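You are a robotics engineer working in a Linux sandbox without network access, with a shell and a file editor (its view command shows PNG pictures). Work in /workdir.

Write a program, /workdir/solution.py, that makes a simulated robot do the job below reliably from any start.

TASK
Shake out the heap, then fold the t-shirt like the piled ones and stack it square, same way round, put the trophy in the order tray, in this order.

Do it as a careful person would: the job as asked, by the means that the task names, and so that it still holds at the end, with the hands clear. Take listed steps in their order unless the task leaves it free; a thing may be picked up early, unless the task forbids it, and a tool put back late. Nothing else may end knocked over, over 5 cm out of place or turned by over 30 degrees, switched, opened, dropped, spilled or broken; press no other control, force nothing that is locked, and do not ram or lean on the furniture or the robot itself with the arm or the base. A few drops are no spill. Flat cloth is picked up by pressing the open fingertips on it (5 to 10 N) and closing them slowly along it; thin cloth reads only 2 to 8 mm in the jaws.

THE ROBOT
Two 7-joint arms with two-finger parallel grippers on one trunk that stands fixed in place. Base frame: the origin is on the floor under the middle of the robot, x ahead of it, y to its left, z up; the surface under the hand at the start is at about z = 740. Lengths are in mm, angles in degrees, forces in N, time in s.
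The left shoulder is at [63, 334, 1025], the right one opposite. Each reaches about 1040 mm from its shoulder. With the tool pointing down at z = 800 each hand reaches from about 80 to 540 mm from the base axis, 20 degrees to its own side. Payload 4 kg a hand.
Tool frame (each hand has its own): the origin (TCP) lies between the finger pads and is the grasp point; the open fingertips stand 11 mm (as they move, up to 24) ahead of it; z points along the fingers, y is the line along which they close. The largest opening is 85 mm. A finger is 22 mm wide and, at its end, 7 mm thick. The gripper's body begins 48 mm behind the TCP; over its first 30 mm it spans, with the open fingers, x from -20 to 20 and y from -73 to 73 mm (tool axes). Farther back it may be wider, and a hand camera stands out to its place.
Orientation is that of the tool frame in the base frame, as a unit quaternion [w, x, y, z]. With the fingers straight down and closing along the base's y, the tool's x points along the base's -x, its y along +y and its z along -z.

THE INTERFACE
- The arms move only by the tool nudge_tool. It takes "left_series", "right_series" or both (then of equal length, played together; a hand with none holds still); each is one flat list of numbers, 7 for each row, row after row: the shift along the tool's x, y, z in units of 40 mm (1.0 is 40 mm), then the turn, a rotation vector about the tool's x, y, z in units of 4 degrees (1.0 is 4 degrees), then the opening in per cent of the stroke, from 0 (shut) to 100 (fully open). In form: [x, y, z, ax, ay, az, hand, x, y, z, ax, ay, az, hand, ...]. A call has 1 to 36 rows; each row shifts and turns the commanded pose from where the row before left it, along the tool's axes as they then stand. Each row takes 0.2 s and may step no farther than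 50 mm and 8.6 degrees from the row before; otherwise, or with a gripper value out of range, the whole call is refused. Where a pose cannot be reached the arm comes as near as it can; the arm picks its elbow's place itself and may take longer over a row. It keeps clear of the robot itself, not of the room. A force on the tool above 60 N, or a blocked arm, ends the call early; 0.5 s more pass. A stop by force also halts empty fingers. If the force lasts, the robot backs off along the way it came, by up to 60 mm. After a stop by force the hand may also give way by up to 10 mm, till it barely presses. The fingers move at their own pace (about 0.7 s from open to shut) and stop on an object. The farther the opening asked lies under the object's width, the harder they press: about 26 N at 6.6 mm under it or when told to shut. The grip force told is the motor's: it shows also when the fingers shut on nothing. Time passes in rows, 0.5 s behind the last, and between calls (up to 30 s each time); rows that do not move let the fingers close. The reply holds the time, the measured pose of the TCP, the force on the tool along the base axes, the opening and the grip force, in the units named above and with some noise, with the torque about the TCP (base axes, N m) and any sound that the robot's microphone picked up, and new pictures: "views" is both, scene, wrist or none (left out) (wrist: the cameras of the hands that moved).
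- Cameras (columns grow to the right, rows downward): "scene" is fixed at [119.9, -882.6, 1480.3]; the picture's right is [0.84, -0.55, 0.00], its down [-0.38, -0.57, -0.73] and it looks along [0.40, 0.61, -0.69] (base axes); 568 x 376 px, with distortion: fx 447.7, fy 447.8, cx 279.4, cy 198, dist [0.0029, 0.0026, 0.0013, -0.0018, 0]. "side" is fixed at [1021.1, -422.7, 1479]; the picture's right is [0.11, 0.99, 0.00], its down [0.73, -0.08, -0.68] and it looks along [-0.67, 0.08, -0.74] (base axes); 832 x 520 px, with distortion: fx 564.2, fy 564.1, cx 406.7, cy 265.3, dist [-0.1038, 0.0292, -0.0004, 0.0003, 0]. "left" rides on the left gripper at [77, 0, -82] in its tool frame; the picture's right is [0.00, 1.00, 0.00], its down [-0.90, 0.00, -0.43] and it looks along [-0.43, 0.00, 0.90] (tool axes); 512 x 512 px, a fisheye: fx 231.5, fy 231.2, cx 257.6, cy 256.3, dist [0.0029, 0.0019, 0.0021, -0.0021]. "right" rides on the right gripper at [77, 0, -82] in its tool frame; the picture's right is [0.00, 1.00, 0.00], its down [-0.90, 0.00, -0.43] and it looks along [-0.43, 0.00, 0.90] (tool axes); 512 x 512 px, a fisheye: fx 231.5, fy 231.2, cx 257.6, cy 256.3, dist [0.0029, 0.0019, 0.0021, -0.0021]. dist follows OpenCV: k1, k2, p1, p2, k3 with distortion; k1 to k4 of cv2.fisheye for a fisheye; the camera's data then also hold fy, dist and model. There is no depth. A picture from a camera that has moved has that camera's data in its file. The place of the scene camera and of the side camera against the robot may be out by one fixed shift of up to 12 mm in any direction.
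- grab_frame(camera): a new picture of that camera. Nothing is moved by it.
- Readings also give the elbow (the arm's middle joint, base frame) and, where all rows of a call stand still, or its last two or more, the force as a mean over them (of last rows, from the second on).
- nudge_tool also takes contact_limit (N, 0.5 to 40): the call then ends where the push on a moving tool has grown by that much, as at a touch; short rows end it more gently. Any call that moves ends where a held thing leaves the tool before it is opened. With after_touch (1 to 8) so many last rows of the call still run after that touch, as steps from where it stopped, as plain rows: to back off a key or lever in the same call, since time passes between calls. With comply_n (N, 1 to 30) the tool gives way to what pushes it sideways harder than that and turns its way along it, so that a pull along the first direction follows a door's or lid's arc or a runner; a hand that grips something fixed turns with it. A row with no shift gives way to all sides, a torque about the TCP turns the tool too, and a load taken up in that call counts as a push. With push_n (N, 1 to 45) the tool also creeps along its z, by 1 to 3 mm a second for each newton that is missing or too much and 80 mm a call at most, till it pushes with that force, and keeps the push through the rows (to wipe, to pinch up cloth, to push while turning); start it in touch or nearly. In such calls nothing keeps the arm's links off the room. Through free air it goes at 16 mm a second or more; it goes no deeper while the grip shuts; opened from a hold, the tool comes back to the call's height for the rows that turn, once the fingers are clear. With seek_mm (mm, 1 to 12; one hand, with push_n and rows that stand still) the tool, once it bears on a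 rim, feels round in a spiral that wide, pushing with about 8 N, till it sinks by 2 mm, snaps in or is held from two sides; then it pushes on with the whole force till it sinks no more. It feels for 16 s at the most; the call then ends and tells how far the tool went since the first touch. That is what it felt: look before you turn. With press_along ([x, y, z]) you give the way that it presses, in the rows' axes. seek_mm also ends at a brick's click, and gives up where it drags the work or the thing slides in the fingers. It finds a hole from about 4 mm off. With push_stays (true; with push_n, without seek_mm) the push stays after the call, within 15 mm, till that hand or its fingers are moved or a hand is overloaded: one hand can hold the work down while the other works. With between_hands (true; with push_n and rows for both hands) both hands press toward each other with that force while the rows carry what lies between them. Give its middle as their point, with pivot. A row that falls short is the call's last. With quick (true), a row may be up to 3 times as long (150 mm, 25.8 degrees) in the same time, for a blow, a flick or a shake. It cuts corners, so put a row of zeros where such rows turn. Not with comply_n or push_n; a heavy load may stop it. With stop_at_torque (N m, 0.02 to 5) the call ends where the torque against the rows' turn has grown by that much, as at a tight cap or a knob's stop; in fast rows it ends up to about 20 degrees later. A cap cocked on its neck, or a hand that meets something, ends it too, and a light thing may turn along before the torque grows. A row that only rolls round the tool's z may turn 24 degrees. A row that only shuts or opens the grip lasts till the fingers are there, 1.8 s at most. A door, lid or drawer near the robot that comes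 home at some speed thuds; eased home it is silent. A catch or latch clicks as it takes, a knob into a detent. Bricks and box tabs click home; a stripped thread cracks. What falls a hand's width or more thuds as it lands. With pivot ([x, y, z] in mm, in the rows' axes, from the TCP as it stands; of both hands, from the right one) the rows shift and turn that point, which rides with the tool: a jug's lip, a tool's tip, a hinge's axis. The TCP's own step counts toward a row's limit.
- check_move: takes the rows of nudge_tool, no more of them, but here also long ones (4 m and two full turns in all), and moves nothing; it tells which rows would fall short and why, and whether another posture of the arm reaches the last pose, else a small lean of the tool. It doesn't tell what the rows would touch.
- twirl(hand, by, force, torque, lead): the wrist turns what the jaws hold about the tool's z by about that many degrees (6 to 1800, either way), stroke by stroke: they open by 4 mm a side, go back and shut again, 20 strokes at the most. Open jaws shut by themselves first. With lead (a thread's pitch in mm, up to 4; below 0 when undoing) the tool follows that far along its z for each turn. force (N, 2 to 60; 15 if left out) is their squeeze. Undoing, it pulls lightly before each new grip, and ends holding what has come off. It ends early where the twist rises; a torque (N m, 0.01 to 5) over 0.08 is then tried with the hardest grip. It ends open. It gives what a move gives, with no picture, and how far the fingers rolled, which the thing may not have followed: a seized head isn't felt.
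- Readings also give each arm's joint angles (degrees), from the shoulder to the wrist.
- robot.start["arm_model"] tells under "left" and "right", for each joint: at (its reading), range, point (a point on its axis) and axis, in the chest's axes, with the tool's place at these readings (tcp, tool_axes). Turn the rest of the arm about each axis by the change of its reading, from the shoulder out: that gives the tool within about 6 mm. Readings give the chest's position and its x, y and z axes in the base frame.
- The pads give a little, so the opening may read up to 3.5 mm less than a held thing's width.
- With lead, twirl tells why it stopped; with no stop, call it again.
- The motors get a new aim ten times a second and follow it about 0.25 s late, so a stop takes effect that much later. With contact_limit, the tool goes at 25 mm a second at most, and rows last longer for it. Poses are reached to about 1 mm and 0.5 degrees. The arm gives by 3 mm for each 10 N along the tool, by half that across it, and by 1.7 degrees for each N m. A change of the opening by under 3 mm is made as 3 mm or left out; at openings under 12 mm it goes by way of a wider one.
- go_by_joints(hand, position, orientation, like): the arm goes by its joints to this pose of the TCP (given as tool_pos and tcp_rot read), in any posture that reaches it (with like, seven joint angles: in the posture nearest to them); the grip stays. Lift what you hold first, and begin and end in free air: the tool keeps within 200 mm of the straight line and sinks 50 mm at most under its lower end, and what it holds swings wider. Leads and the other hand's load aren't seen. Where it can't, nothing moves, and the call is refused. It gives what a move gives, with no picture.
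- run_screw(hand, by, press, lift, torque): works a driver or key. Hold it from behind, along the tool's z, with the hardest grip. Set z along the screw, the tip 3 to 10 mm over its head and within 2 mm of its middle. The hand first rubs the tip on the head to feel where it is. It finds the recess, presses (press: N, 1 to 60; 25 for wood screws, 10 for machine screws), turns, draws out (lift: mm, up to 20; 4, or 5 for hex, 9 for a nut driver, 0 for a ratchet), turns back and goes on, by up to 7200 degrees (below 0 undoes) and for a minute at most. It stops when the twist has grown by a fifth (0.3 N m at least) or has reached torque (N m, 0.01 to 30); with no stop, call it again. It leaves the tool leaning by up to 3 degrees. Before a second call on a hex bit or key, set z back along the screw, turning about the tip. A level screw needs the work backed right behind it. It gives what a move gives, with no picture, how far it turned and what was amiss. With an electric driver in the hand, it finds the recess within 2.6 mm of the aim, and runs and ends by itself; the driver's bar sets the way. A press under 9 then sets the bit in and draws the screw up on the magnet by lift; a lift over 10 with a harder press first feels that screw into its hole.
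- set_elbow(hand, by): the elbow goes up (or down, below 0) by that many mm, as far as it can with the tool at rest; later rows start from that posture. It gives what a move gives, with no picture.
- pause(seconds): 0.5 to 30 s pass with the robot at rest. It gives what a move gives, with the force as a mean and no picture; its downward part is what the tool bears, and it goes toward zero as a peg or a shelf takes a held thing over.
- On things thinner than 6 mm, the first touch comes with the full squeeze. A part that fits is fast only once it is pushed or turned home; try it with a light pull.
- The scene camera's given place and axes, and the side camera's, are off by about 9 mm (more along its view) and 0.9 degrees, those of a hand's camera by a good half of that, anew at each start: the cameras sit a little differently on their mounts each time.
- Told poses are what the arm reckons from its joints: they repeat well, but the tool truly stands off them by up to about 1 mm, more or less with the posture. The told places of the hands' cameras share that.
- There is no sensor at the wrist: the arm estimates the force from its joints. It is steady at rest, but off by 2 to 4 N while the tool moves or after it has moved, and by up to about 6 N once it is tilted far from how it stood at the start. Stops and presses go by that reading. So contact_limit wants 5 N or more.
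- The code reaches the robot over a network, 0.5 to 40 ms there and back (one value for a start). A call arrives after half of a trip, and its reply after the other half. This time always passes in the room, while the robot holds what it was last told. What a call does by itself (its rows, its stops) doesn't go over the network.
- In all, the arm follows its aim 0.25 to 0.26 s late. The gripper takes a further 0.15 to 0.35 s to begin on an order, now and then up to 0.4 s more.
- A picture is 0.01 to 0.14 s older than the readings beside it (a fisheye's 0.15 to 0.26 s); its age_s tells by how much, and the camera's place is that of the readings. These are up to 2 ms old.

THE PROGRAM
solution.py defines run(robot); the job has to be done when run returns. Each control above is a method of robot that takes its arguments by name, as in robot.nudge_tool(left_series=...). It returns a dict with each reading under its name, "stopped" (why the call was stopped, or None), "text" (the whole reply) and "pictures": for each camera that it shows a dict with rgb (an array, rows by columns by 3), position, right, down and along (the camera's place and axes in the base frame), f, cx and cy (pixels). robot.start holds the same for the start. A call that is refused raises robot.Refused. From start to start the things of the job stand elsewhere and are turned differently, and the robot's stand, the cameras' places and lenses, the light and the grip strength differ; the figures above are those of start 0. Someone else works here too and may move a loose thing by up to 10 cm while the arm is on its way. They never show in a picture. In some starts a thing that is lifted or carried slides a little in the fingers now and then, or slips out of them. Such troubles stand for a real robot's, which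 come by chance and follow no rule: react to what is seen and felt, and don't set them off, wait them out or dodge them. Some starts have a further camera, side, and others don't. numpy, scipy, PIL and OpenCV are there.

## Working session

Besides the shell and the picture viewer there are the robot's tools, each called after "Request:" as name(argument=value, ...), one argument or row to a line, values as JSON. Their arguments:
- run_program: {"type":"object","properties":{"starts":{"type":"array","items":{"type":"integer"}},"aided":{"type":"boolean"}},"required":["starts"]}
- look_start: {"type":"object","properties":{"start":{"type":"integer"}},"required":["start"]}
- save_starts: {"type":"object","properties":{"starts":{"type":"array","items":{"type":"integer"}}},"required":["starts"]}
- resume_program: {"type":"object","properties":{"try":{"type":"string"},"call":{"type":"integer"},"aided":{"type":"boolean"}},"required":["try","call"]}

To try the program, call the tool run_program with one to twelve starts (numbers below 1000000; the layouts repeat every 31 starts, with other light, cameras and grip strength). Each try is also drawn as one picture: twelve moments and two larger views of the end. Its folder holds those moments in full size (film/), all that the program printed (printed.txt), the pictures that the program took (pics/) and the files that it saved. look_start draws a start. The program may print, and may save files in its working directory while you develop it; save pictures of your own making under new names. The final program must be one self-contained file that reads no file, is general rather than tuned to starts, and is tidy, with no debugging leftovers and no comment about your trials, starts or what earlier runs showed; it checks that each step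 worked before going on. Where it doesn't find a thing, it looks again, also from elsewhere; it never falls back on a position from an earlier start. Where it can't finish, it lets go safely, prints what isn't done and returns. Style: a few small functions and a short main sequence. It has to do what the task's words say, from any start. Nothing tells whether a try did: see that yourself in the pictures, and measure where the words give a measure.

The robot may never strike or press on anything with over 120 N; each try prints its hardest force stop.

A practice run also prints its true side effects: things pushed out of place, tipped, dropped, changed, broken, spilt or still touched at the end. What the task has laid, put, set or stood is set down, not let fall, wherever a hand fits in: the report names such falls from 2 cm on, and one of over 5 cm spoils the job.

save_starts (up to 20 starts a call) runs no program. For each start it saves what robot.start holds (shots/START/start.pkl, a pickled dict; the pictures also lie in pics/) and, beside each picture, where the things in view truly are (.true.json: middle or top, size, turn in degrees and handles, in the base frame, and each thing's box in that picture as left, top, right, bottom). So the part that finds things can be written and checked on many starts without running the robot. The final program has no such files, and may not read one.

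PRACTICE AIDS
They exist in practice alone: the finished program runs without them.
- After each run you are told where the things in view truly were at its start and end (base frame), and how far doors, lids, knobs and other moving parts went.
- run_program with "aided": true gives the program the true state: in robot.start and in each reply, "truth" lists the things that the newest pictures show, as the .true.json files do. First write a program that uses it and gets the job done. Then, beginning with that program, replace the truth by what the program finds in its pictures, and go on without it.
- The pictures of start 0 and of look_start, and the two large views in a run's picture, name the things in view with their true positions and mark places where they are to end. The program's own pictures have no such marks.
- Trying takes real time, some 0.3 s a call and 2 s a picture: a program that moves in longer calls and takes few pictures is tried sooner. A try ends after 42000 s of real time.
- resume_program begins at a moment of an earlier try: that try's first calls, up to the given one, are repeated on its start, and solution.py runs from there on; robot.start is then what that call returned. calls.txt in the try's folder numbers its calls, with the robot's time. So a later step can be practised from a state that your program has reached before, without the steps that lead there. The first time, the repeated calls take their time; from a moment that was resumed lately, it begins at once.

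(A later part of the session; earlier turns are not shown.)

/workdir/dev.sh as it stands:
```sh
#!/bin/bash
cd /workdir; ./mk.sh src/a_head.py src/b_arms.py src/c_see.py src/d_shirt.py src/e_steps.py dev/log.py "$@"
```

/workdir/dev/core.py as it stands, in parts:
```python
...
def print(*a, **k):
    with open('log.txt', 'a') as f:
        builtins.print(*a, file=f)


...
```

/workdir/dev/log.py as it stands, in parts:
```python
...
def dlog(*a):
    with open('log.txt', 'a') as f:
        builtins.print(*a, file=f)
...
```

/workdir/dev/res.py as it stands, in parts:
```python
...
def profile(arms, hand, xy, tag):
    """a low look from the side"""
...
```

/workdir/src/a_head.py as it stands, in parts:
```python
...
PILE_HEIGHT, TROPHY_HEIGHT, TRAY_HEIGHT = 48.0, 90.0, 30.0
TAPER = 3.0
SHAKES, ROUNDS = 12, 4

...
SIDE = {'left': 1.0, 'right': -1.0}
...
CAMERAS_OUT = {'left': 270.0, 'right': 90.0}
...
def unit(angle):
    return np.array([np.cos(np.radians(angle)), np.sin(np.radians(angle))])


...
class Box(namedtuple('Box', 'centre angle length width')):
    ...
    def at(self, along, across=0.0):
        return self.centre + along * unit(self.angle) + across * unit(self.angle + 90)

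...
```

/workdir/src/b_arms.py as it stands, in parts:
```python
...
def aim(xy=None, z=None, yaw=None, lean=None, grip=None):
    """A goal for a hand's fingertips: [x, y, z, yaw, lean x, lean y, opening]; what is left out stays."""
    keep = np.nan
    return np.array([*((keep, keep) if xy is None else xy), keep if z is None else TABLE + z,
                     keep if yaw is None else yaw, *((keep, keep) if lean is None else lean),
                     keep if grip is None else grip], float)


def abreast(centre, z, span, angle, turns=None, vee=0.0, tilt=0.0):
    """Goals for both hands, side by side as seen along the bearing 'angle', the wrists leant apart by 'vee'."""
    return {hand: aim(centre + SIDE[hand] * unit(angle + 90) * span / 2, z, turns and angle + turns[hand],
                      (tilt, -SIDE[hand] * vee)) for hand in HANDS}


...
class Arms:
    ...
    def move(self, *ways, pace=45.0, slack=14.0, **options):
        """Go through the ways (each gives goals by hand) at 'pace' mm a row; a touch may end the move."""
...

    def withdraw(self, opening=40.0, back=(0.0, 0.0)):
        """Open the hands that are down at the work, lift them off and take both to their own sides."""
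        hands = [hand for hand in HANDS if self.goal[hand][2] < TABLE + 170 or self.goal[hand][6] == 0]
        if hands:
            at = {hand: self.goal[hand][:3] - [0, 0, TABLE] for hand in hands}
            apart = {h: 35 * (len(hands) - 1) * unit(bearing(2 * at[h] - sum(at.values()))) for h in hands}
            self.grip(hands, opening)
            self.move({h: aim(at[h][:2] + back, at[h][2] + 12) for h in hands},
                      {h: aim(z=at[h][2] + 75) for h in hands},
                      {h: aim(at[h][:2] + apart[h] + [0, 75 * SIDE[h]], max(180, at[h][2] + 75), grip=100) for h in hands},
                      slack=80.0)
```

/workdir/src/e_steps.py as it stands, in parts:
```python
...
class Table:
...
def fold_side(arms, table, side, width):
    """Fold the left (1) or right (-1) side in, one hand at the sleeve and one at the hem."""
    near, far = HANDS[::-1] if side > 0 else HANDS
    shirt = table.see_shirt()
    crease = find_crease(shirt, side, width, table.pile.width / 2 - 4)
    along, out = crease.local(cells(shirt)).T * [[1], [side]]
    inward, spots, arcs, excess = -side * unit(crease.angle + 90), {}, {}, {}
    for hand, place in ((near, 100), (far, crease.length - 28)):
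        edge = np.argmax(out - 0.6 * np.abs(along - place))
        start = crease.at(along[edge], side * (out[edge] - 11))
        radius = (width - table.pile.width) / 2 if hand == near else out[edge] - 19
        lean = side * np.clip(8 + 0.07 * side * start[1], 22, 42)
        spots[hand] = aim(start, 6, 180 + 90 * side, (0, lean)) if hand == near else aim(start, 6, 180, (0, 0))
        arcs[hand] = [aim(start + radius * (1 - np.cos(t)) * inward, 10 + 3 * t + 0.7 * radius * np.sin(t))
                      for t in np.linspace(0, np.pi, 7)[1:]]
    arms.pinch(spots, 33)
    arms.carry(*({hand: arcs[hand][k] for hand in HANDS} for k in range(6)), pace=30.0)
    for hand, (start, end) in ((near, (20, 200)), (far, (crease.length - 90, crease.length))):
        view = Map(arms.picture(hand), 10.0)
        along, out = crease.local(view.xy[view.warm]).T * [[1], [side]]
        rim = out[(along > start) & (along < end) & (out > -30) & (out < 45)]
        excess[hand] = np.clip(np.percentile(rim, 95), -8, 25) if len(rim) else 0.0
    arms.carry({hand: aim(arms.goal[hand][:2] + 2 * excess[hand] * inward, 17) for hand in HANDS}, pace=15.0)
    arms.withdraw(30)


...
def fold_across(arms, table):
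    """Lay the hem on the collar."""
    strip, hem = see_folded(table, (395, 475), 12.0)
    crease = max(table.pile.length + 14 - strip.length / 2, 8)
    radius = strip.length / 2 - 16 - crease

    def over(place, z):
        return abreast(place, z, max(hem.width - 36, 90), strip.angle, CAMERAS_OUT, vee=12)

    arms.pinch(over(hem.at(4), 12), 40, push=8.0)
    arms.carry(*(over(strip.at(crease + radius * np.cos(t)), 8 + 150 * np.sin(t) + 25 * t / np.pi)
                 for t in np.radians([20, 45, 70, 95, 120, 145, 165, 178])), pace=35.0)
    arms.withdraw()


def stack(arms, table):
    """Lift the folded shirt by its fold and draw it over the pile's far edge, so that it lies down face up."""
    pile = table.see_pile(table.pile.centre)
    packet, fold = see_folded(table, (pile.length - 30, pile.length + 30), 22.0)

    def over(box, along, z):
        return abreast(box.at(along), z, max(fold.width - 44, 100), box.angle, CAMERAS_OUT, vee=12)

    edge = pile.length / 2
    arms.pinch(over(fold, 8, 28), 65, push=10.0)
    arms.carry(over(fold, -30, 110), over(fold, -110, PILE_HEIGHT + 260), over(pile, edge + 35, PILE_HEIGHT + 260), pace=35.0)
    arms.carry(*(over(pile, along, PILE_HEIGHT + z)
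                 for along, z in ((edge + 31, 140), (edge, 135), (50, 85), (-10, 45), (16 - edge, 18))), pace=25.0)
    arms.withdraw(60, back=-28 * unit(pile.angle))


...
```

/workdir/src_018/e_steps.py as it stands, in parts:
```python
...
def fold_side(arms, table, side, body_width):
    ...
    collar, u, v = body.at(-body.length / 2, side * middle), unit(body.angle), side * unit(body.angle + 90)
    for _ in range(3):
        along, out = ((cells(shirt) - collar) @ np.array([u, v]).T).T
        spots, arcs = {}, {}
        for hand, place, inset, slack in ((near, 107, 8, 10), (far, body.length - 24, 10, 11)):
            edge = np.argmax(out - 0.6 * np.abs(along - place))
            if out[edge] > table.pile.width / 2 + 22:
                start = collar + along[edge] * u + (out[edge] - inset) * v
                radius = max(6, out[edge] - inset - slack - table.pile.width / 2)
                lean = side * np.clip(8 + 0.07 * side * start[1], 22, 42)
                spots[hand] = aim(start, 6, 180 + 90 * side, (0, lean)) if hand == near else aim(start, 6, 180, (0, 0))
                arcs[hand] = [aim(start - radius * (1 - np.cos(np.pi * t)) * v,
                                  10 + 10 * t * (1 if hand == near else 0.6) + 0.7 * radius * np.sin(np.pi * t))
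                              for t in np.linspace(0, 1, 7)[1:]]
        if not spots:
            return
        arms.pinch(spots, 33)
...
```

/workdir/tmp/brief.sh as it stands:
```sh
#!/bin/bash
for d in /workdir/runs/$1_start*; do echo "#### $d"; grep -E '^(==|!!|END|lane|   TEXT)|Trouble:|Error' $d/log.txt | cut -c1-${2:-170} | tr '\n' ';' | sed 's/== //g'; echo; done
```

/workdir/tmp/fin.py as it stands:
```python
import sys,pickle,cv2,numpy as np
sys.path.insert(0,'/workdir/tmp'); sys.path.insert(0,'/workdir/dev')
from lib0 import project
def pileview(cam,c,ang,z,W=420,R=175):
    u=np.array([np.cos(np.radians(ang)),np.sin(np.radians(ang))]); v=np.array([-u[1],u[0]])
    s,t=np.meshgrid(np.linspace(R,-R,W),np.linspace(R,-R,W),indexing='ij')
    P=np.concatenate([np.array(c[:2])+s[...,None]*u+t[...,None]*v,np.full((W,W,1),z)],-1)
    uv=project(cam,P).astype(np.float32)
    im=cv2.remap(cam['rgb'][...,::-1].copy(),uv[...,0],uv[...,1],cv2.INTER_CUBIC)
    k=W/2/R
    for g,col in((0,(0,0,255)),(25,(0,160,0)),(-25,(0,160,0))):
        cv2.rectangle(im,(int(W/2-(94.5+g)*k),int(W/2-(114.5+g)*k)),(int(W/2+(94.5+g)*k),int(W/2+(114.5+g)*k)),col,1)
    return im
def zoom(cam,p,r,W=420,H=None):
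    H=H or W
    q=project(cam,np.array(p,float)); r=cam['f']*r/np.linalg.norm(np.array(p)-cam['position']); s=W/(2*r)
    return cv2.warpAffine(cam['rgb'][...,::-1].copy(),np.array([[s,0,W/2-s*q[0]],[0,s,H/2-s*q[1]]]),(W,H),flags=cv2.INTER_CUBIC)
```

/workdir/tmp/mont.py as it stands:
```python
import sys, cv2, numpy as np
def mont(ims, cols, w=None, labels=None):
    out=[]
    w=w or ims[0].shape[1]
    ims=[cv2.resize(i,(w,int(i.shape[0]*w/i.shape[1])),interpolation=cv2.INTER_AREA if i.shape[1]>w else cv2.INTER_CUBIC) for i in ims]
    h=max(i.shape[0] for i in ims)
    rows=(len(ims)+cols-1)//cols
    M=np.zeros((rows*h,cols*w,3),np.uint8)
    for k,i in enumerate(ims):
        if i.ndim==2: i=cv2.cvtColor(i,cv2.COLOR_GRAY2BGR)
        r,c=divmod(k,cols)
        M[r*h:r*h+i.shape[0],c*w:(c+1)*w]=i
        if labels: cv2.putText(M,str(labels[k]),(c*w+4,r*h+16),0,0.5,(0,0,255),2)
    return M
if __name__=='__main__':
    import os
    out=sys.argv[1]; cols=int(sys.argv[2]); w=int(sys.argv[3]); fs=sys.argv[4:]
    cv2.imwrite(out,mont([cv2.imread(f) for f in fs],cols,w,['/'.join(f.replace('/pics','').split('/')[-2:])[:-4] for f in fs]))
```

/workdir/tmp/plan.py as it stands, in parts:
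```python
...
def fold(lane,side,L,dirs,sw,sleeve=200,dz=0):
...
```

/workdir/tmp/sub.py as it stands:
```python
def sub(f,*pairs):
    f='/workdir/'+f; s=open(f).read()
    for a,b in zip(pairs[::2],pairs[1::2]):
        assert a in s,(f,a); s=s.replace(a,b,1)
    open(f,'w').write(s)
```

View /workdir/tmp/a.jpg

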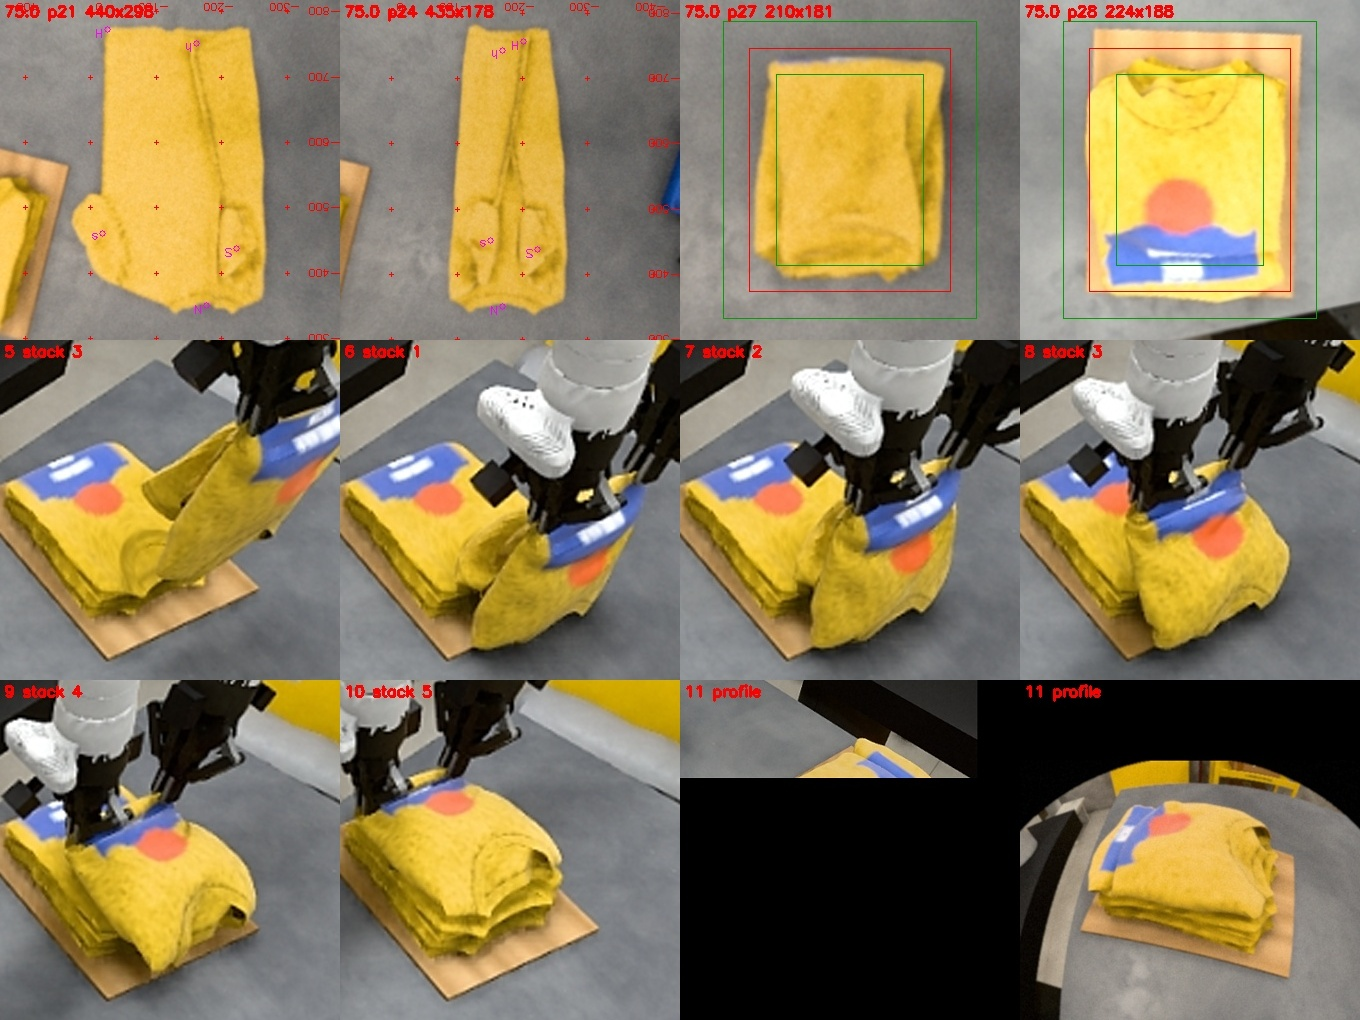

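```bash
cd /workdir; cat > tmp/z.py <<'E'
# z.py RUNDIR: close views of the final pile
import sys,pickle,glob,cv2,numpy as np
sys.path.insert(0,'/workdir/tmp'); sys.path.insert(0,'/workdir/dev')
from fin import pileview, zoom
from mont import mont
from g import num
ims=[];lab=[];W=int(sys.argv[1])
for r in sys.argv[2:]:
    d='/workdir/runs/'+r
    P=pickle.load(open(sorted(glob.glob(d+'/p*.pkl'))[-1],'rb')); Q=pickle.load(open(sorted(glob.glob(d+'/q*.pkl'))[-1],'rb'))
    t=max((t for t in P['truth'] if t['name'].startswith('folded')),key=lambda t:t['centre'][2]); c=t['centre']
    ims+=[pileview(P['pics']['left'],c[:2],t['yaw']+90,805,W,160),zoom(Q['pics']['scene'],[c[0],c[1],800],170,W),zoom(Q['pics'].get('right') or Q['pics']['left'],[c[0],c[1],790],170,W)]; lab+=[r,'','']
cv2.imwrite('/workdir/tmp/a.jpg',mont(ims,3,W,lab))
E
python3 tmp/z.py 480 031_start75; python3 - <<'E'
import pickle
P=pickle.load(open('/workdir/runs/031_start75/p30.pkl','rb'))
for t in P['truth']: print(t)
E
```

```text
{'name': 'printed yellow t-shirt', 'centre': [427.0, 188.0, 806.0], 'corners': [[352.0, 275.0, 803.0], [332.0, 120.0, 807.0], [509.0, 87.0, 789.0], [542.0, 256.0, 789.0]], 'top_z': 837.0, 'own_corners': [[525.0, 202.0, 797.0], [485.0, 150.0, 792.0], [449.0, 125.0, 814.0], [446.0, 226.0, 808.0]], 'lies_open': 0.25, 'neck': [533.0, 178.0, 790.0]}
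{'name': 'trophy', 'centre': [416.0, -472.0, 785.0], 'size': [44.0, 44.0, 90.0], 'yaw': -49.0, 'tilt': 0, 'foot_top_z': [740.0, 830.0]}
{'name': 'order tray', 'top': [557.0, -493.0, 744.0], 'size': [108.0, 148.0], 'yaw': -109.0}
{'name': 'folded yellow t-shirt', 'centre': [448.0, 181.0, 777.0], 'size': [189.0, 229.0, 21.0], 'yaw': -103.0, 'tilt': 0, 'foot_top_z': [767.0, 788.0]}
{'name': 'folded yellow t-shirt', 'centre': [456.0, 168.0, 756.0], 'size': [189.0, 229.0, 21.0], 'yaw': -105.0, 'tilt': 0, 'foot_top_z': [744.0, 768.0]}
{'name': 'shirt board', 'centre': [454.0, 176.0, 743.0], 'size': [220.0, 280.0, 6.0], 'yaw': -104.0, 'tilt': 0, 'foot_top_z': [740.0, 746.0]}
{'name': 'order tray', 'centre': [557.0, -493.0, 755.0], 'size': [115.0, 155.0, 30.0], 'yaw': -109.0, 'tilt': 0, 'foot_top_z': [740.0, 770.0]}
```

View /workdir/tmp/a.jpg

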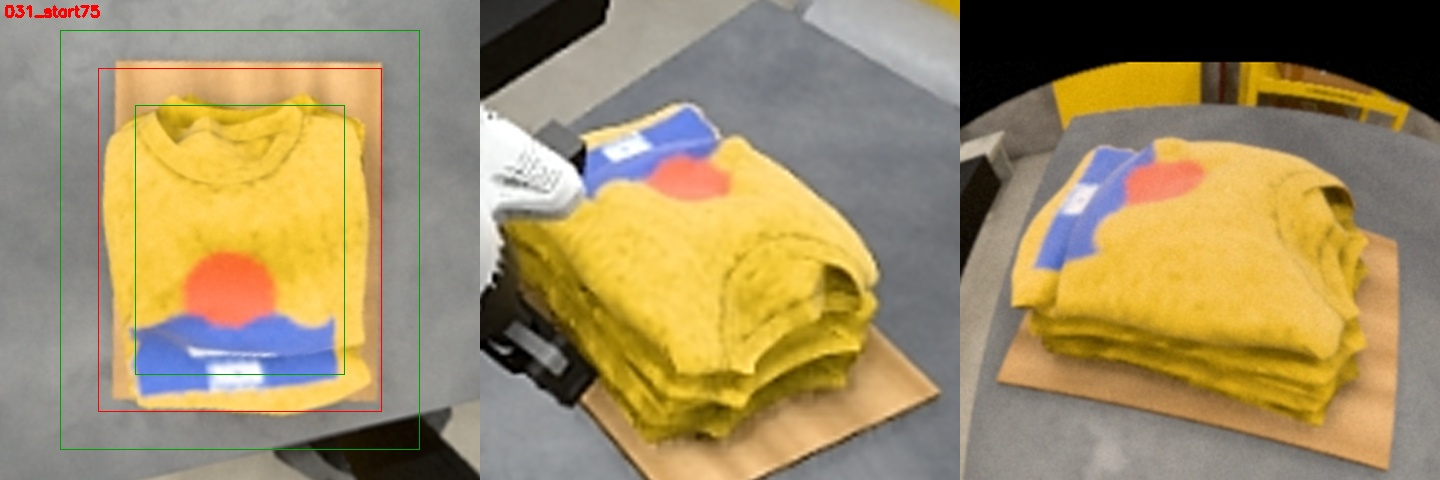

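```bash
cd /workdir/tmp; cat > ed4.py <<'E'
from sub import sub
sub('src/b_arms.py',
"def abreast(centre, z, span, angle, turns=None, vee=0.0, tilt=0.0):", "def abreast(centre, z, span, angle, turns=None, vee=0.0, grip=None):",
"(tilt, -SIDE[hand] * vee)) for hand", "(0.0, -SIDE[hand] * vee), grip) for hand",
"def withdraw(self, opening=40.0, back=(0.0, 0.0)):", "def withdraw(self, opening=40.0):",
"{h: aim(at[h][:2] + back, at[h][2] + 12) for h in hands},\n                      {h: aim(z=at[h][2] + 75) for h in hands},", "{h: aim(z=at[h][2] + 12) for h in hands}, {h: aim(z=at[h][2] + 75) for h in hands},")
sub('src/e_steps.py',
"table.pile.width / 2 - 4)", "table.pile.width / 2)",
"max(table.pile.length + 14 - strip.length / 2, 8)", "table.pile.length + 32 - strip.length / 2",
'''    def over(box, along, z):
        return abreast(box.at(along), z, max(fold.width - 44, 100), box.angle, CAMERAS_OUT, vee=12)
''','''    def over(box, along, z, grip=None):
        return abreast(box.at(along), z, max(fold.width - 44, 100), box.angle, CAMERAS_OUT, 12, grip)
''',
"over(pile, edge + 35, PILE_HEIGHT + 260)", "over(pile, edge + 45, PILE_HEIGHT + 260)",
'''((edge + 31, 140), (edge, 135), (50, 85), (-10, 45), (16 - edge, 18))), pace=25.0)
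    arms.withdraw(60, back=-28 * unit(pile.angle))
''','''((edge + 42, 125), (edge, 120), (50, 80), (-10, 48), (28 - edge, DROP))), pace=25.0)
    arms.move(over(pile, 3 - edge, PILE_HEIGHT + DROP, grip=60), over(pile, -20 - edge, PILE_HEIGHT + DROP + 8), pace=5.0)
    arms.withdraw(60)
''')
sub('src/a_head.py', "TAPER = 3.0\n", "TAPER, DROP = 3.0, 24.0\n")
E
python3 ed4.py; cd ..; cat > dev/b1.py <<'E'
import os
SHAKES, ROUNDS = 6, 1
_stack = stack
def stack(arms, table):
    global DROP
    DROP = (20.0, 30.0)[int(table.pile.centre[1] * 10) % 2]
    dlog('VARIANT', DROP)
    _stack(arms, table)
_check = check_stack
def check_stack(arms, table):
    try: _check(arms, table)
    except Trouble: pass
    profile(arms, 'right', table.pile.centre - [0, 60], 'profile')
E
./dev.sh dev/res.py dev/b1.py
```

```text
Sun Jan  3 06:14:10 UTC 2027
```

Request:
run_program(
  starts=[42,44,45,47,48,49,50,51,56,57,58,72],
  aided=true,
)

```text
start 42: the program ran to its end; ended at 449 s after 187 calls; force stops 0; side effects: none; picture: runs/032_start42/film.png
truly, at the start (base frame, mm): printed yellow t-shirt middle [513.0, -131.0, 772.0], its own corners (two of the hem, then the upper outer ends) [[434.0, -135.0, 741.0], [506.0, -126.0, 741.0], [562.0, -229.0, 741.0], [458.0, -54.0, 741.0]], the middle of its top edge [597.0, -153.0, 745.0], 21% lying open; trophy middle [346.0, -474.0, 785.0], turned -96.0 degrees; order tray top [492.0, -503.0, 744.0], turned -22.0 degrees; folded yellow t-shirt middle [462.0, 208.0, 777.0], turned -95.0 degrees; folded yellow t-shirt middle [471.0, 195.0, 756.0], turned -97.0 degrees; shirt board middle [468.0, 204.0, 743.0], turned -96.0 degrees; order tray middle [492.0, -503.0, 755.0], turned -22.0 degrees
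truly, at the end (base frame, mm): printed yellow t-shirt middle [451.0, 204.0, 804.0], its own corners (two of the hem, then the upper outer ends) [[499.0, 226.0, 793.0], [488.0, 185.0, 794.0], [496.0, 154.0, 802.0], [527.0, 231.0, 798.0]], the middle of its top edge [587.0, 178.0, 782.0], 30% lying open; trophy middle [485.0, -501.0, 789.0], turned -96.0 degrees; order tray top [492.0, -503.0, 744.0], turned -22.0 degrees; folded yellow t-shirt middle [462.0, 208.0, 777.0], turned -95.0 degrees; folded yellow t-shirt middle [471.0, 195.0, 756.0], turned -97.0 degrees; order tray middle [492.0, -503.0, 755.0], turned -22.0 degrees; shirt board middle [468.0, 204.0, 743.0], turned -96.0 degrees

start 44: the program ran to its end; ended at 482 s after 192 calls; force stops 0; side effects: none; picture: runs/032_start44/film.png
truly, at the start (base frame, mm): printed yellow t-shirt middle [507.0, -149.0, 772.0], its own corners (two of the hem, then the upper outer ends) [[586.0, -145.0, 741.0], [514.0, -154.0, 741.0], [458.0, -51.0, 741.0], [562.0, -226.0, 741.0]], the middle of its top edge [423.0, -127.0, 745.0], 20% lying open; trophy middle [416.0, -472.0, 785.0], turned -49.0 degrees; order tray top [557.0, -493.0, 744.0], turned -109.0 degrees; folded yellow t-shirt middle [448.0, 181.0, 777.0], turned -103.0 degrees; folded yellow t-shirt middle [456.0, 168.0, 756.0], turned -105.0 degrees; shirt board middle [454.0, 176.0, 743.0], turned -104.0 degrees; order tray middle [557.0, -493.0, 755.0], turned -109.0 degrees
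truly, at the end (base frame, mm): printed yellow t-shirt middle [446.0, -184.0, 753.0], its own corners (two of the hem, then the upper outer ends) [[371.0, -185.0, 753.0], [380.0, -195.0, 758.0], [416.0, -250.0, 749.0], [422.0, -147.0, 756.0]], the middle of its top edge [321.0, -185.0, 742.0], 31% lying open; trophy middle [416.0, -472.0, 785.0], turned -49.0 degrees; order tray top [557.0, -493.0, 744.0], turned -109.0 degrees; folded yellow t-shirt middle [448.0, 181.0, 777.0], turned -103.0 degrees; folded yellow t-shirt middle [456.0, 168.0, 756.0], turned -105.0 degrees; order tray middle [557.0, -493.0, 755.0], turned -109.0 degrees; shirt board middle [454.0, 176.0, 743.0], turned -104.0 degrees
Trying again: a pinch caught no cloth
Trying again: a pinch caught no cloth
Not done: fold and stack the t-shirt; put the trophy in the order tray (a pinch caught no cloth)

start 45: the program ran to its end; ended at 474 s after 205 calls; force stops 0; side effects: none; picture: runs/032_start45/film.png
truly, at the start (base frame, mm): printed yellow t-shirt middle [557.0, -49.0, 772.0], its own corners (two of the hem, then the upper outer ends) [[636.0, -45.0, 741.0], [564.0, -54.0, 741.0], [508.0, 49.0, 741.0], [612.0, -126.0, 741.0]], the middle of its top edge [473.0, -27.0, 745.0], 20% lying open; trophy middle [418.0, -440.0, 785.0], turned 142.0 degrees; order tray top [679.0, -368.0, 744.0], turned -118.0 degrees; order tray middle [679.0, -368.0, 755.0], turned -118.0 degrees; folded yellow t-shirt middle [521.0, 317.0, 777.0], turned -61.0 degrees; folded yellow t-shirt middle [533.0, 311.0, 756.0], turned -63.0 degrees; shirt board middle [529.0, 317.0, 743.0], turned -62.0 degrees
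truly, at the end (base frame, mm): printed yellow t-shirt middle [522.0, 324.0, 797.0], its own corners (two of the hem, then the upper outer ends) [[539.0, 399.0, 791.0], [589.0, 325.0, 791.0], [610.0, 307.0, 779.0], [532.0, 377.0, 806.0]], the middle of its top edge [622.0, 374.0, 751.0], 30% lying open; trophy middle [679.0, -369.0, 789.0], turned 142.0 degrees; order tray top [679.0, -368.0, 744.0], turned -118.0 degrees; folded yellow t-shirt middle [478.0, 283.0, 777.0], turned -54.0 degrees; folded yellow t-shirt middle [524.0, 305.0, 756.0], turned -61.0 degrees; shirt board middle [529.0, 317.0, 743.0], turned -62.0 degrees; order tray middle [679.0, -368.0, 755.0], turned -118.0 degrees

start 47: the program ran to its end; ended at 450 s after 199 calls; force stops 0; side effects: none; picture: runs/032_start47/film.png
truly, at the start (base frame, mm): printed yellow t-shirt middle [557.0, -149.0, 772.0], its own corners (two of the hem, then the upper outer ends) [[636.0, -145.0, 741.0], [564.0, -154.0, 741.0], [508.0, -51.0, 741.0], [612.0, -226.0, 741.0]], the middle of its top edge [473.0, -127.0, 745.0], 20% lying open; trophy middle [444.0, -519.0, 785.0], turned 162.0 degrees; order tray top [604.0, -468.0, 744.0], turned -66.0 degrees; folded yellow t-shirt middle [505.0, 162.0, 777.0], turned -95.0 degrees; folded yellow t-shirt middle [514.0, 149.0, 756.0], turned -98.0 degrees; order tray middle [604.0, -468.0, 755.0], turned -66.0 degrees; shirt board middle [511.0, 158.0, 743.0], turned -97.0 degrees
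truly, at the end (base frame, mm): printed yellow t-shirt middle [507.0, 162.0, 800.0], its own corners (two of the hem, then the upper outer ends) [[563.0, 182.0, 795.0], [571.0, 122.0, 794.0], [560.0, 70.0, 792.0], [534.0, 209.0, 809.0]], the middle of its top edge [620.0, 139.0, 768.0], 30% lying open; trophy middle [602.0, -472.0, 789.0], turned 162.0 degrees; order tray top [604.0, -468.0, 744.0], turned -66.0 degrees; folded yellow t-shirt middle [487.0, 165.0, 777.0], turned -95.0 degrees; folded yellow t-shirt middle [514.0, 149.0, 756.0], turned -98.0 degrees; shirt board middle [511.0, 158.0, 743.0], turned -97.0 degrees; order tray middle [604.0, -468.0, 755.0], turned -66.0 degrees

start 48: the program ran to its end; ended at 480 s after 189 calls; force stops 0; side effects: none; picture: runs/032_start48/film.png
truly, at the start (base frame, mm): printed yellow t-shirt middle [557.0, -149.0, 772.0], its own corners (two of the hem, then the upper outer ends) [[636.0, -145.0, 741.0], [564.0, -154.0, 741.0], [508.0, -51.0, 741.0], [612.0, -226.0, 741.0]], the middle of its top edge [473.0, -127.0, 745.0], 20% lying open; trophy middle [401.0, -468.0, 785.0], turned 12.0 degrees; order tray top [679.0, -524.0, 744.0], turned -80.0 degrees; order tray middle [679.0, -524.0, 755.0], turned -80.0 degrees
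truly, at the end (base frame, mm): printed yellow t-shirt middle [468.0, -97.0, 754.0], its own corners (two of the hem, then the upper outer ends) [[391.0, -111.0, 747.0], [411.0, -107.0, 753.0], [437.0, -146.0, 753.0], [444.0, -41.0, 753.0]], the middle of its top edge [346.0, -93.0, 742.0], 28% lying open; trophy middle [401.0, -468.0, 785.0], turned 12.0 degrees; order tray top [679.0, -524.0, 744.0], turned -80.0 degrees; folded yellow t-shirt middle [578.0, 311.0, 777.0], turned -76.0 degrees; folded yellow t-shirt middle [592.0, 312.0, 756.0], turned -78.0 degrees; order tray middle [679.0, -524.0, 755.0], turned -80.0 degrees; shirt board middle [586.0, 309.0, 743.0], turned -77.0 degrees
Trying again: a pinch caught no cloth
Trying again: a pinch caught no cloth
Not done: fold and stack the t-shirt; put the trophy in the order tray (a pinch caught no cloth)

start 49: the program ran to its end; ended at 406 s after 153 calls; force stops 0; side effects: none; picture: runs/032_start49/film.png
truly, at the start (base frame, mm): printed yellow t-shirt middle [513.0, -31.0, 772.0], its own corners (two of the hem, then the upper outer ends) [[434.0, -35.0, 741.0], [506.0, -26.0, 741.0], [562.0, -129.0, 741.0], [458.0, 46.0, 741.0]], the middle of its top edge [597.0, -53.0, 745.0], 21% lying open; trophy middle [463.0, -437.0, 785.0], turned -3.0 degrees; order tray top [614.0, -374.0, 744.0], turned -89.0 degrees; order tray middle [614.0, -374.0, 755.0], turned -89.0 degrees; folded yellow t-shirt middle [475.0, 236.0, 777.0], turned -74.0 degrees; folded yellow t-shirt middle [488.0, 237.0, 756.0], turned -77.0 degrees; shirt board middle [482.0, 235.0, 743.0], turned -75.0 degrees
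truly, at the end (base frame, mm): printed yellow t-shirt middle [580.0, -113.0, 749.0], its own corners (two of the hem, then the upper outer ends) [[786.0, -96.0, 775.0], [784.0, -120.0, 757.0], [490.0, -172.0, 754.0], [469.0, -45.0, 756.0]], the middle of its top edge [385.0, -114.0, 742.0], 49% lying open; trophy middle [463.0, -437.0, 785.0], turned -3.0 degrees; order tray top [614.0, -374.0, 744.0], turned -89.0 degrees; folded yellow t-shirt middle [475.0, 236.0, 777.0], turned -74.0 degrees; folded yellow t-shirt middle [488.0, 237.0, 756.0], turned -77.0 degrees; order tray middle [614.0, -374.0, 755.0], turned -89.0 degrees; shirt board middle [482.0, 235.0, 743.0], turned -75.0 degrees
Trying again: a pinch caught no cloth
Trying again: a pinch caught no cloth
Not done: fold and stack the t-shirt; put the trophy in the order tray (a pinch caught no cloth)

start 50: the program ran to its end; ended at 492 s after 210 calls; force stops 0; side effects: none; picture: runs/032_start50/film.png
truly, at the start (base frame, mm): printed yellow t-shirt middle [513.0, -81.0, 772.0], its own corners (two of the hem, then the upper outer ends) [[434.0, -85.0, 741.0], [506.0, -76.0, 741.0], [562.0, -179.0, 741.0], [458.0, -4.0, 741.0]], the middle of its top edge [597.0, -103.0, 745.0], 21% lying open; trophy middle [364.0, -487.0, 785.0], turned -169.0 degrees; order tray top [584.0, -455.0, 744.0], turned -81.0 degrees; order tray middle [584.0, -455.0, 755.0], turned -81.0 degrees
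truly, at the end (base frame, mm): printed yellow t-shirt middle [528.0, 325.0, 796.0], its own corners (two of the hem, then the upper outer ends) [[550.0, 452.0, 751.0], [600.0, 283.0, 792.0], [595.0, 237.0, 805.0], [573.0, 446.0, 772.0]], the middle of its top edge [654.0, 342.0, 760.0], 35% lying open; trophy middle [583.0, -458.0, 789.0], turned -169.0 degrees; order tray top [584.0, -455.0, 744.0], turned -81.0 degrees; folded yellow t-shirt middle [516.0, 313.0, 777.0], turned -68.0 degrees; folded yellow t-shirt middle [529.0, 311.0, 756.0], turned -71.0 degrees; shirt board middle [524.0, 313.0, 743.0], turned -69.0 degrees; order tray middle [584.0, -455.0, 755.0], turned -81.0 degrees
Trying again: a pinch caught no cloth

start 51: the program ran to its end; ended at 456 s after 196 calls; force stops 0; side effects: none; picture: runs/032_start51/film.png
truly, at the start (base frame, mm): printed yellow t-shirt middle [513.0, -131.0, 772.0], its own corners (two of the hem, then the upper outer ends) [[434.0, -135.0, 741.0], [506.0, -126.0, 741.0], [562.0, -229.0, 741.0], [458.0, -54.0, 741.0]], the middle of its top edge [597.0, -153.0, 745.0], 21% lying open; trophy middle [380.0, -567.0, 785.0], turned 168.0 degrees; order tray top [574.0, -487.0, 744.0], turned -119.0 degrees; order tray middle [574.0, -487.0, 755.0], turned -119.0 degrees; folded yellow t-shirt middle [508.0, 253.0, 777.0], turned -94.0 degrees; folded yellow t-shirt middle [518.0, 240.0, 756.0], turned -97.0 degrees; shirt board middle [515.0, 249.0, 743.0], turned -96.0 degrees
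truly, at the end (base frame, mm): printed yellow t-shirt middle [502.0, 254.0, 801.0], its own corners (two of the hem, then the upper outer ends) [[560.0, 266.0, 797.0], [581.0, 187.0, 791.0], [534.0, 189.0, 808.0], [562.0, 322.0, 801.0]], the middle of its top edge [632.0, 257.0, 778.0], 31% lying open; trophy middle [571.0, -487.0, 789.0], turned 168.0 degrees; order tray top [574.0, -487.0, 744.0], turned -119.0 degrees; folded yellow t-shirt middle [508.0, 253.0, 777.0], turned -94.0 degrees; folded yellow t-shirt middle [518.0, 240.0, 756.0], turned -97.0 degrees; shirt board middle [515.0, 249.0, 743.0], turned -96.0 degrees; order tray middle [574.0, -487.0, 755.0], turned -119.0 degrees

start 56: the program ran to its end; ended at 454 s after 199 calls; force stops 0; side effects: none; picture: runs/032_start56/film.png
truly, at the start (base frame, mm): printed yellow t-shirt middle [507.0, -149.0, 772.0], its own corners (two of the hem, then the upper outer ends) [[586.0, -145.0, 741.0], [514.0, -154.0, 741.0], [458.0, -51.0, 741.0], [562.0, -226.0, 741.0]], the middle of its top edge [423.0, -127.0, 745.0], 20% lying open; trophy middle [356.0, -535.0, 785.0], turned -177.0 degrees; order tray top [576.0, -482.0, 744.0], turned -90.0 degrees; folded yellow t-shirt middle [469.0, 256.0, 777.0], turned -100.0 degrees
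truly, at the end (base frame, mm): printed yellow t-shirt middle [472.0, 257.0, 801.0], its own corners (two of the hem, then the upper outer ends) [[531.0, 274.0, 794.0], [522.0, 227.0, 796.0], [511.0, 181.0, 795.0], [537.0, 309.0, 804.0]], the middle of its top edge [586.0, 222.0, 768.0], 30% lying open; trophy middle [575.0, -483.0, 789.0], turned -177.0 degrees; order tray top [576.0, -482.0, 744.0], turned -90.0 degrees; folded yellow t-shirt middle [469.0, 256.0, 777.0], turned -100.0 degrees; folded yellow t-shirt middle [477.0, 242.0, 756.0], turned -103.0 degrees; shirt board middle [475.0, 252.0, 743.0], turned -101.0 degrees; order tray middle [576.0, -482.0, 755.0], turned -90.0 degrees

start 57: the program ran to its end; ended at 625 s after 232 calls; force stops 0; side effects: none; picture: runs/032_start57/film.png
truly, at the start (base frame, mm): printed yellow t-shirt middle [513.0, -131.0, 772.0], its own corners (two of the hem, then the upper outer ends) [[434.0, -135.0, 741.0], [506.0, -126.0, 741.0], [562.0, -229.0, 741.0], [458.0, -54.0, 741.0]], the middle of its top edge [597.0, -153.0, 745.0], 21% lying open; trophy middle [394.0, -521.0, 785.0], turned 13.0 degrees; order tray top [571.0, -464.0, 744.0], turned -104.0 degrees; order tray middle [571.0, -464.0, 755.0], turned -104.0 degrees
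truly, at the end (base frame, mm): printed yellow t-shirt middle [458.0, -102.0, 754.0], its own corners (two of the hem, then the upper outer ends) [[377.0, -115.0, 746.0], [383.0, -93.0, 751.0], [427.0, -187.0, 754.0], [435.0, -43.0, 751.0]], the middle of its top edge [339.0, -106.0, 742.0], 27% lying open; trophy middle [394.0, -521.0, 785.0], turned 13.0 degrees; order tray top [571.0, -464.0, 744.0], turned -104.0 degrees; folded yellow t-shirt middle [467.0, 272.0, 777.0], turned -77.0 degrees; folded yellow t-shirt middle [480.0, 273.0, 756.0], turned -80.0 degrees; order tray middle [571.0, -464.0, 755.0], turned -104.0 degrees; shirt board middle [474.0, 270.0, 743.0], turned -78.0 degrees
Trying again: a pinch caught no cloth
Trying again: a pinch caught no cloth
Not done: fold and stack the t-shirt; put the trophy in the order tray (a pinch caught no cloth)

start 58: the program ran to its end; ended at 449 s after 193 calls; force stops 0; side effects: none; picture: runs/032_start58/film.png
truly, at the start (base frame, mm): printed yellow t-shirt middle [513.0, -81.0, 772.0], its own corners (two of the hem, then the upper outer ends) [[434.0, -85.0, 741.0], [506.0, -76.0, 741.0], [562.0, -179.0, 741.0], [458.0, -4.0, 741.0]], the middle of its top edge [597.0, -103.0, 745.0], 21% lying open; trophy middle [365.0, -468.0, 785.0], turned 145.0 degrees; order tray top [552.0, -419.0, 744.0], turned -81.0 degrees; order tray middle [552.0, -419.0, 755.0], turned -81.0 degrees
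truly, at the end (base frame, mm): printed yellow t-shirt middle [489.0, 350.0, 803.0], its own corners (two of the hem, then the upper outer ends) [[557.0, 389.0, 789.0], [558.0, 293.0, 789.0], [514.0, 274.0, 806.0], [556.0, 415.0, 805.0]], the middle of its top edge [611.0, 324.0, 785.0], 30% lying open; trophy middle [545.0, -420.0, 789.0], turned 146.0 degrees; order tray top [552.0, -419.0, 744.0], turned -81.0 degrees; folded yellow t-shirt middle [493.0, 353.0, 777.0], turned -87.0 degrees; folded yellow t-shirt middle [505.0, 347.0, 756.0], turned -90.0 degrees; order tray middle [552.0, -419.0, 755.0], turned -81.0 degrees; shirt board middle [500.0, 350.0, 743.0], turned -89.0 degrees

start 72: the program ran to its end; ended at 453 s after 196 calls; force stops 0; side effects: none; picture: runs/032_start72/film.png
truly, at the start (base frame, mm): printed yellow t-shirt middle [607.0, -99.0, 772.0], its own corners (two of the hem, then the upper outer ends) [[686.0, -95.0, 741.0], [614.0, -104.0, 741.0], [558.0, -1.0, 741.0], [662.0, -176.0, 741.0]], the middle of its top edge [523.0, -77.0, 745.0], 20% lying open; trophy middle [475.0, -418.0, 785.0], turned 2.0 degrees; order tray top [612.0, -432.0, 744.0], turned 178.0 degrees; order tray middle [612.0, -432.0, 755.0], turned 178.0 degrees
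truly, at the end (base frame, mm): printed yellow t-shirt middle [595.0, 370.0, 803.0], its own corners (two of the hem, then the upper outer ends) [[675.0, 393.0, 792.0], [624.0, 323.0, 794.0], [610.0, 306.0, 811.0], [647.0, 401.0, 804.0]], the middle of its top edge [708.0, 315.0, 775.0], 31% lying open; trophy middle [611.0, -434.0, 789.0], turned 2.0 degrees; order tray top [612.0, -432.0, 744.0], turned 178.0 degrees; folded yellow t-shirt middle [600.0, 364.0, 777.0], turned -111.0 degrees; folded yellow t-shirt middle [606.0, 356.0, 756.0], turned -114.0 degrees; shirt board middle [606.0, 358.0, 743.0], turned -112.0 degrees; order tray middle [612.0, -432.0, 755.0], turned 178.0 degrees
```

```bash
cd /workdir; tmp/brief.sh 032 60 | cut -c1-520; grep -H VARIANT runs/032_*/log.txt | sed 's#runs/032_start##; s#/log.txt:VARIANT##' | tr '\n' ';'; python3 tmp/g.py 032 6 250 fold_across,stack,pile
```

```text
#### /workdir/runs/032_start42
lane [ 552. -152.] collar_x 330.0 left_end -2 shift {'left':;spread 24;hang_by_hem True;fold_side -1 321.26666666666665;fold_side 1 321.26666666666665;fold_across;stack;check_stack;!! check_stack Trouble('the shirt does not lie square on the;take_trophy;near_tray;END OK;
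#### /workdir/runs/032_start44
lane [ 552. -182.] collar_x 330.0 left_end -32 shift {'left';spread 24;hang_by_hem False;fold_side -1 323.8888888888889;fold_side 1 323.8888888888889;fold_across;stack;!! stack Missed('a pinch caught no cloth');put_down;PRINT Trying again: a pinch caught no cloth;stack;!! stack Missed('a pinch caught no cloth');put_down;PRINT Trying again: a pinch caught no cloth;stack;!! stack Missed('a pinch caught no cloth');put_down;put_down;PRINT Not done: fold and stack the t-shirt; put the troph;END OK;
#### /workdir/runs/032_start45
lane [558. -85.] collar_x 336.0 left_end 65 shift {'left': a;spread 24;hang_by_hem False;fold_side -1 327.1777777777778;fold_side 1 327.1777777777778;fold_across;stack;check_stack;!! check_stack Trouble('the shirt does not lie square on the;take_trophy;near_tray;!! find_trophy Trouble('the trophy was not found');END OK;
#### /workdir/runs/032_start47
lane [ 558. -191.] collar_x 336.0 left_end -41 shift {'left';spread 24;hang_by_hem False;fold_side -1 326.84444444444443;fold_side 1 326.84444444444443;fold_across;stack;check_stack;take_trophy;near_tray;END OK;
#### /workdir/runs/032_start48
lane [558. -90.] collar_x 336.0 left_end 60 shift {'left': a;spread 24;hang_by_hem False;fold_side -1 325.8;fold_side 1 325.8;fold_across;stack;!! stack Missed('a pinch caught no cloth');put_down;PRINT Trying again: a pinch caught no cloth;stack;!! stack Missed('a pinch caught no cloth');put_down;PRINT Trying again: a pinch caught no cloth;stack;!! stack Missed('a pinch caught no cloth');put_down;put_down;PRINT Not done: fold and stack the t-shirt; put the troph;END OK;
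#### /workdir/runs/032_start49
lane [ 552. -107.] collar_x 330.0 left_end 43 shift {'left':;spread 24;hang_by_hem True;fold_side -1 326.0888888888889;fold_side 1 326.0888888888889;fold_across;!! fold_across Missed('a pinch caught no cloth');put_down;PRINT Trying again: a pinch caught no cloth;fold_across;!! fold_across Missed('a pinch caught no cloth');put_down;PRINT Trying again: a pinch caught no cloth;fold_across;!! fold_across Missed('a pinch caught no cloth');put_down;put_down;PRINT Not done: fold and stack the t-shirt; put the troph;END OK
#### /workdir/runs/032_start50
lane [552. -90.] collar_x 330.0 left_end 60 shift {'left': a;spread 24;hang_by_hem True;fold_side -1 313.8888888888889;fold_side 1 313.8888888888889;fold_across;stack;!! stack Missed('a pinch caught no cloth');put_down;PRINT Trying again: a pinch caught no cloth;stack;check_stack;!! check_stack Trouble('the shirt does not lie square on the;take_trophy;near_tray;END OK;
#### /workdir/runs/032_start51
lane [ 552. -101.] collar_x 330.0 left_end 49 shift {'left':;spread 24;hang_by_hem True;fold_side -1 310.22222222222223;fold_side 1 310.22222222222223;fold_across;stack;check_stack;!! check_stack Trouble('the shirt does not lie square on the;take_trophy;near_tray;END OK;
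#### /workdir/runs/032_start56
lane [ 552. -109.] collar_x 330.0 left_end 41 shift {'left':;spread 24;hang_by_hem False;fold_side -1 320.8666666666667;fold_side 1 320.8666666666667;fold_across;stack;check_stack;take_trophy;near_tray;END OK;
#### /workdir/runs/032_start57
lane [ 552. -100.] collar_x 330.0 left_end 50 shift {'left':;spread 24;hang_by_hem True;spread 24;spread 24;hang_by_hem False;fold_side -1 324.5111111111111;fold_side 1 324.5111111111111;fold_across;stack;!! stack Missed('a pinch caught no cloth');put_down;PRINT Trying again: a pinch caught no cloth;stack;!! stack Missed('a pinch caught no cloth');put_down;PRINT Trying again: a pinch caught no cloth;stack;!! stack Missed('a pinch caught no cloth');put_down;put_down;PRINT Not done: fold and stack the t-shirt; put th
#### /workdir/runs/032_start58
lane [552. -90.] collar_x 330.0 left_end 60 shift {'left': a;spread 24;hang_by_hem True;fold_side -1 319.24444444444447;fold_side 1 319.24444444444447;fold_across;stack;check_stack;take_trophy;near_tray;END OK;
#### /workdir/runs/032_start72
lane [608. -90.] collar_x 386.0 left_end 60 shift {'left': a;spread 24;hang_by_hem False;fold_side -1 320.3333333333333;fold_side 1 320.3333333333333;fold_across;stack;check_stack;take_trophy;near_tray;END OK;
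42 30.0;44 30.0;44 20.0;44 30.0;45 30.0;47 20.0;48 20.0;48 20.0;48 20.0;50 20.0;50 30.0;51 30.0;56 20.0;57 20.0;57 20.0;57 20.0;58 20.0;72 30.0;
```

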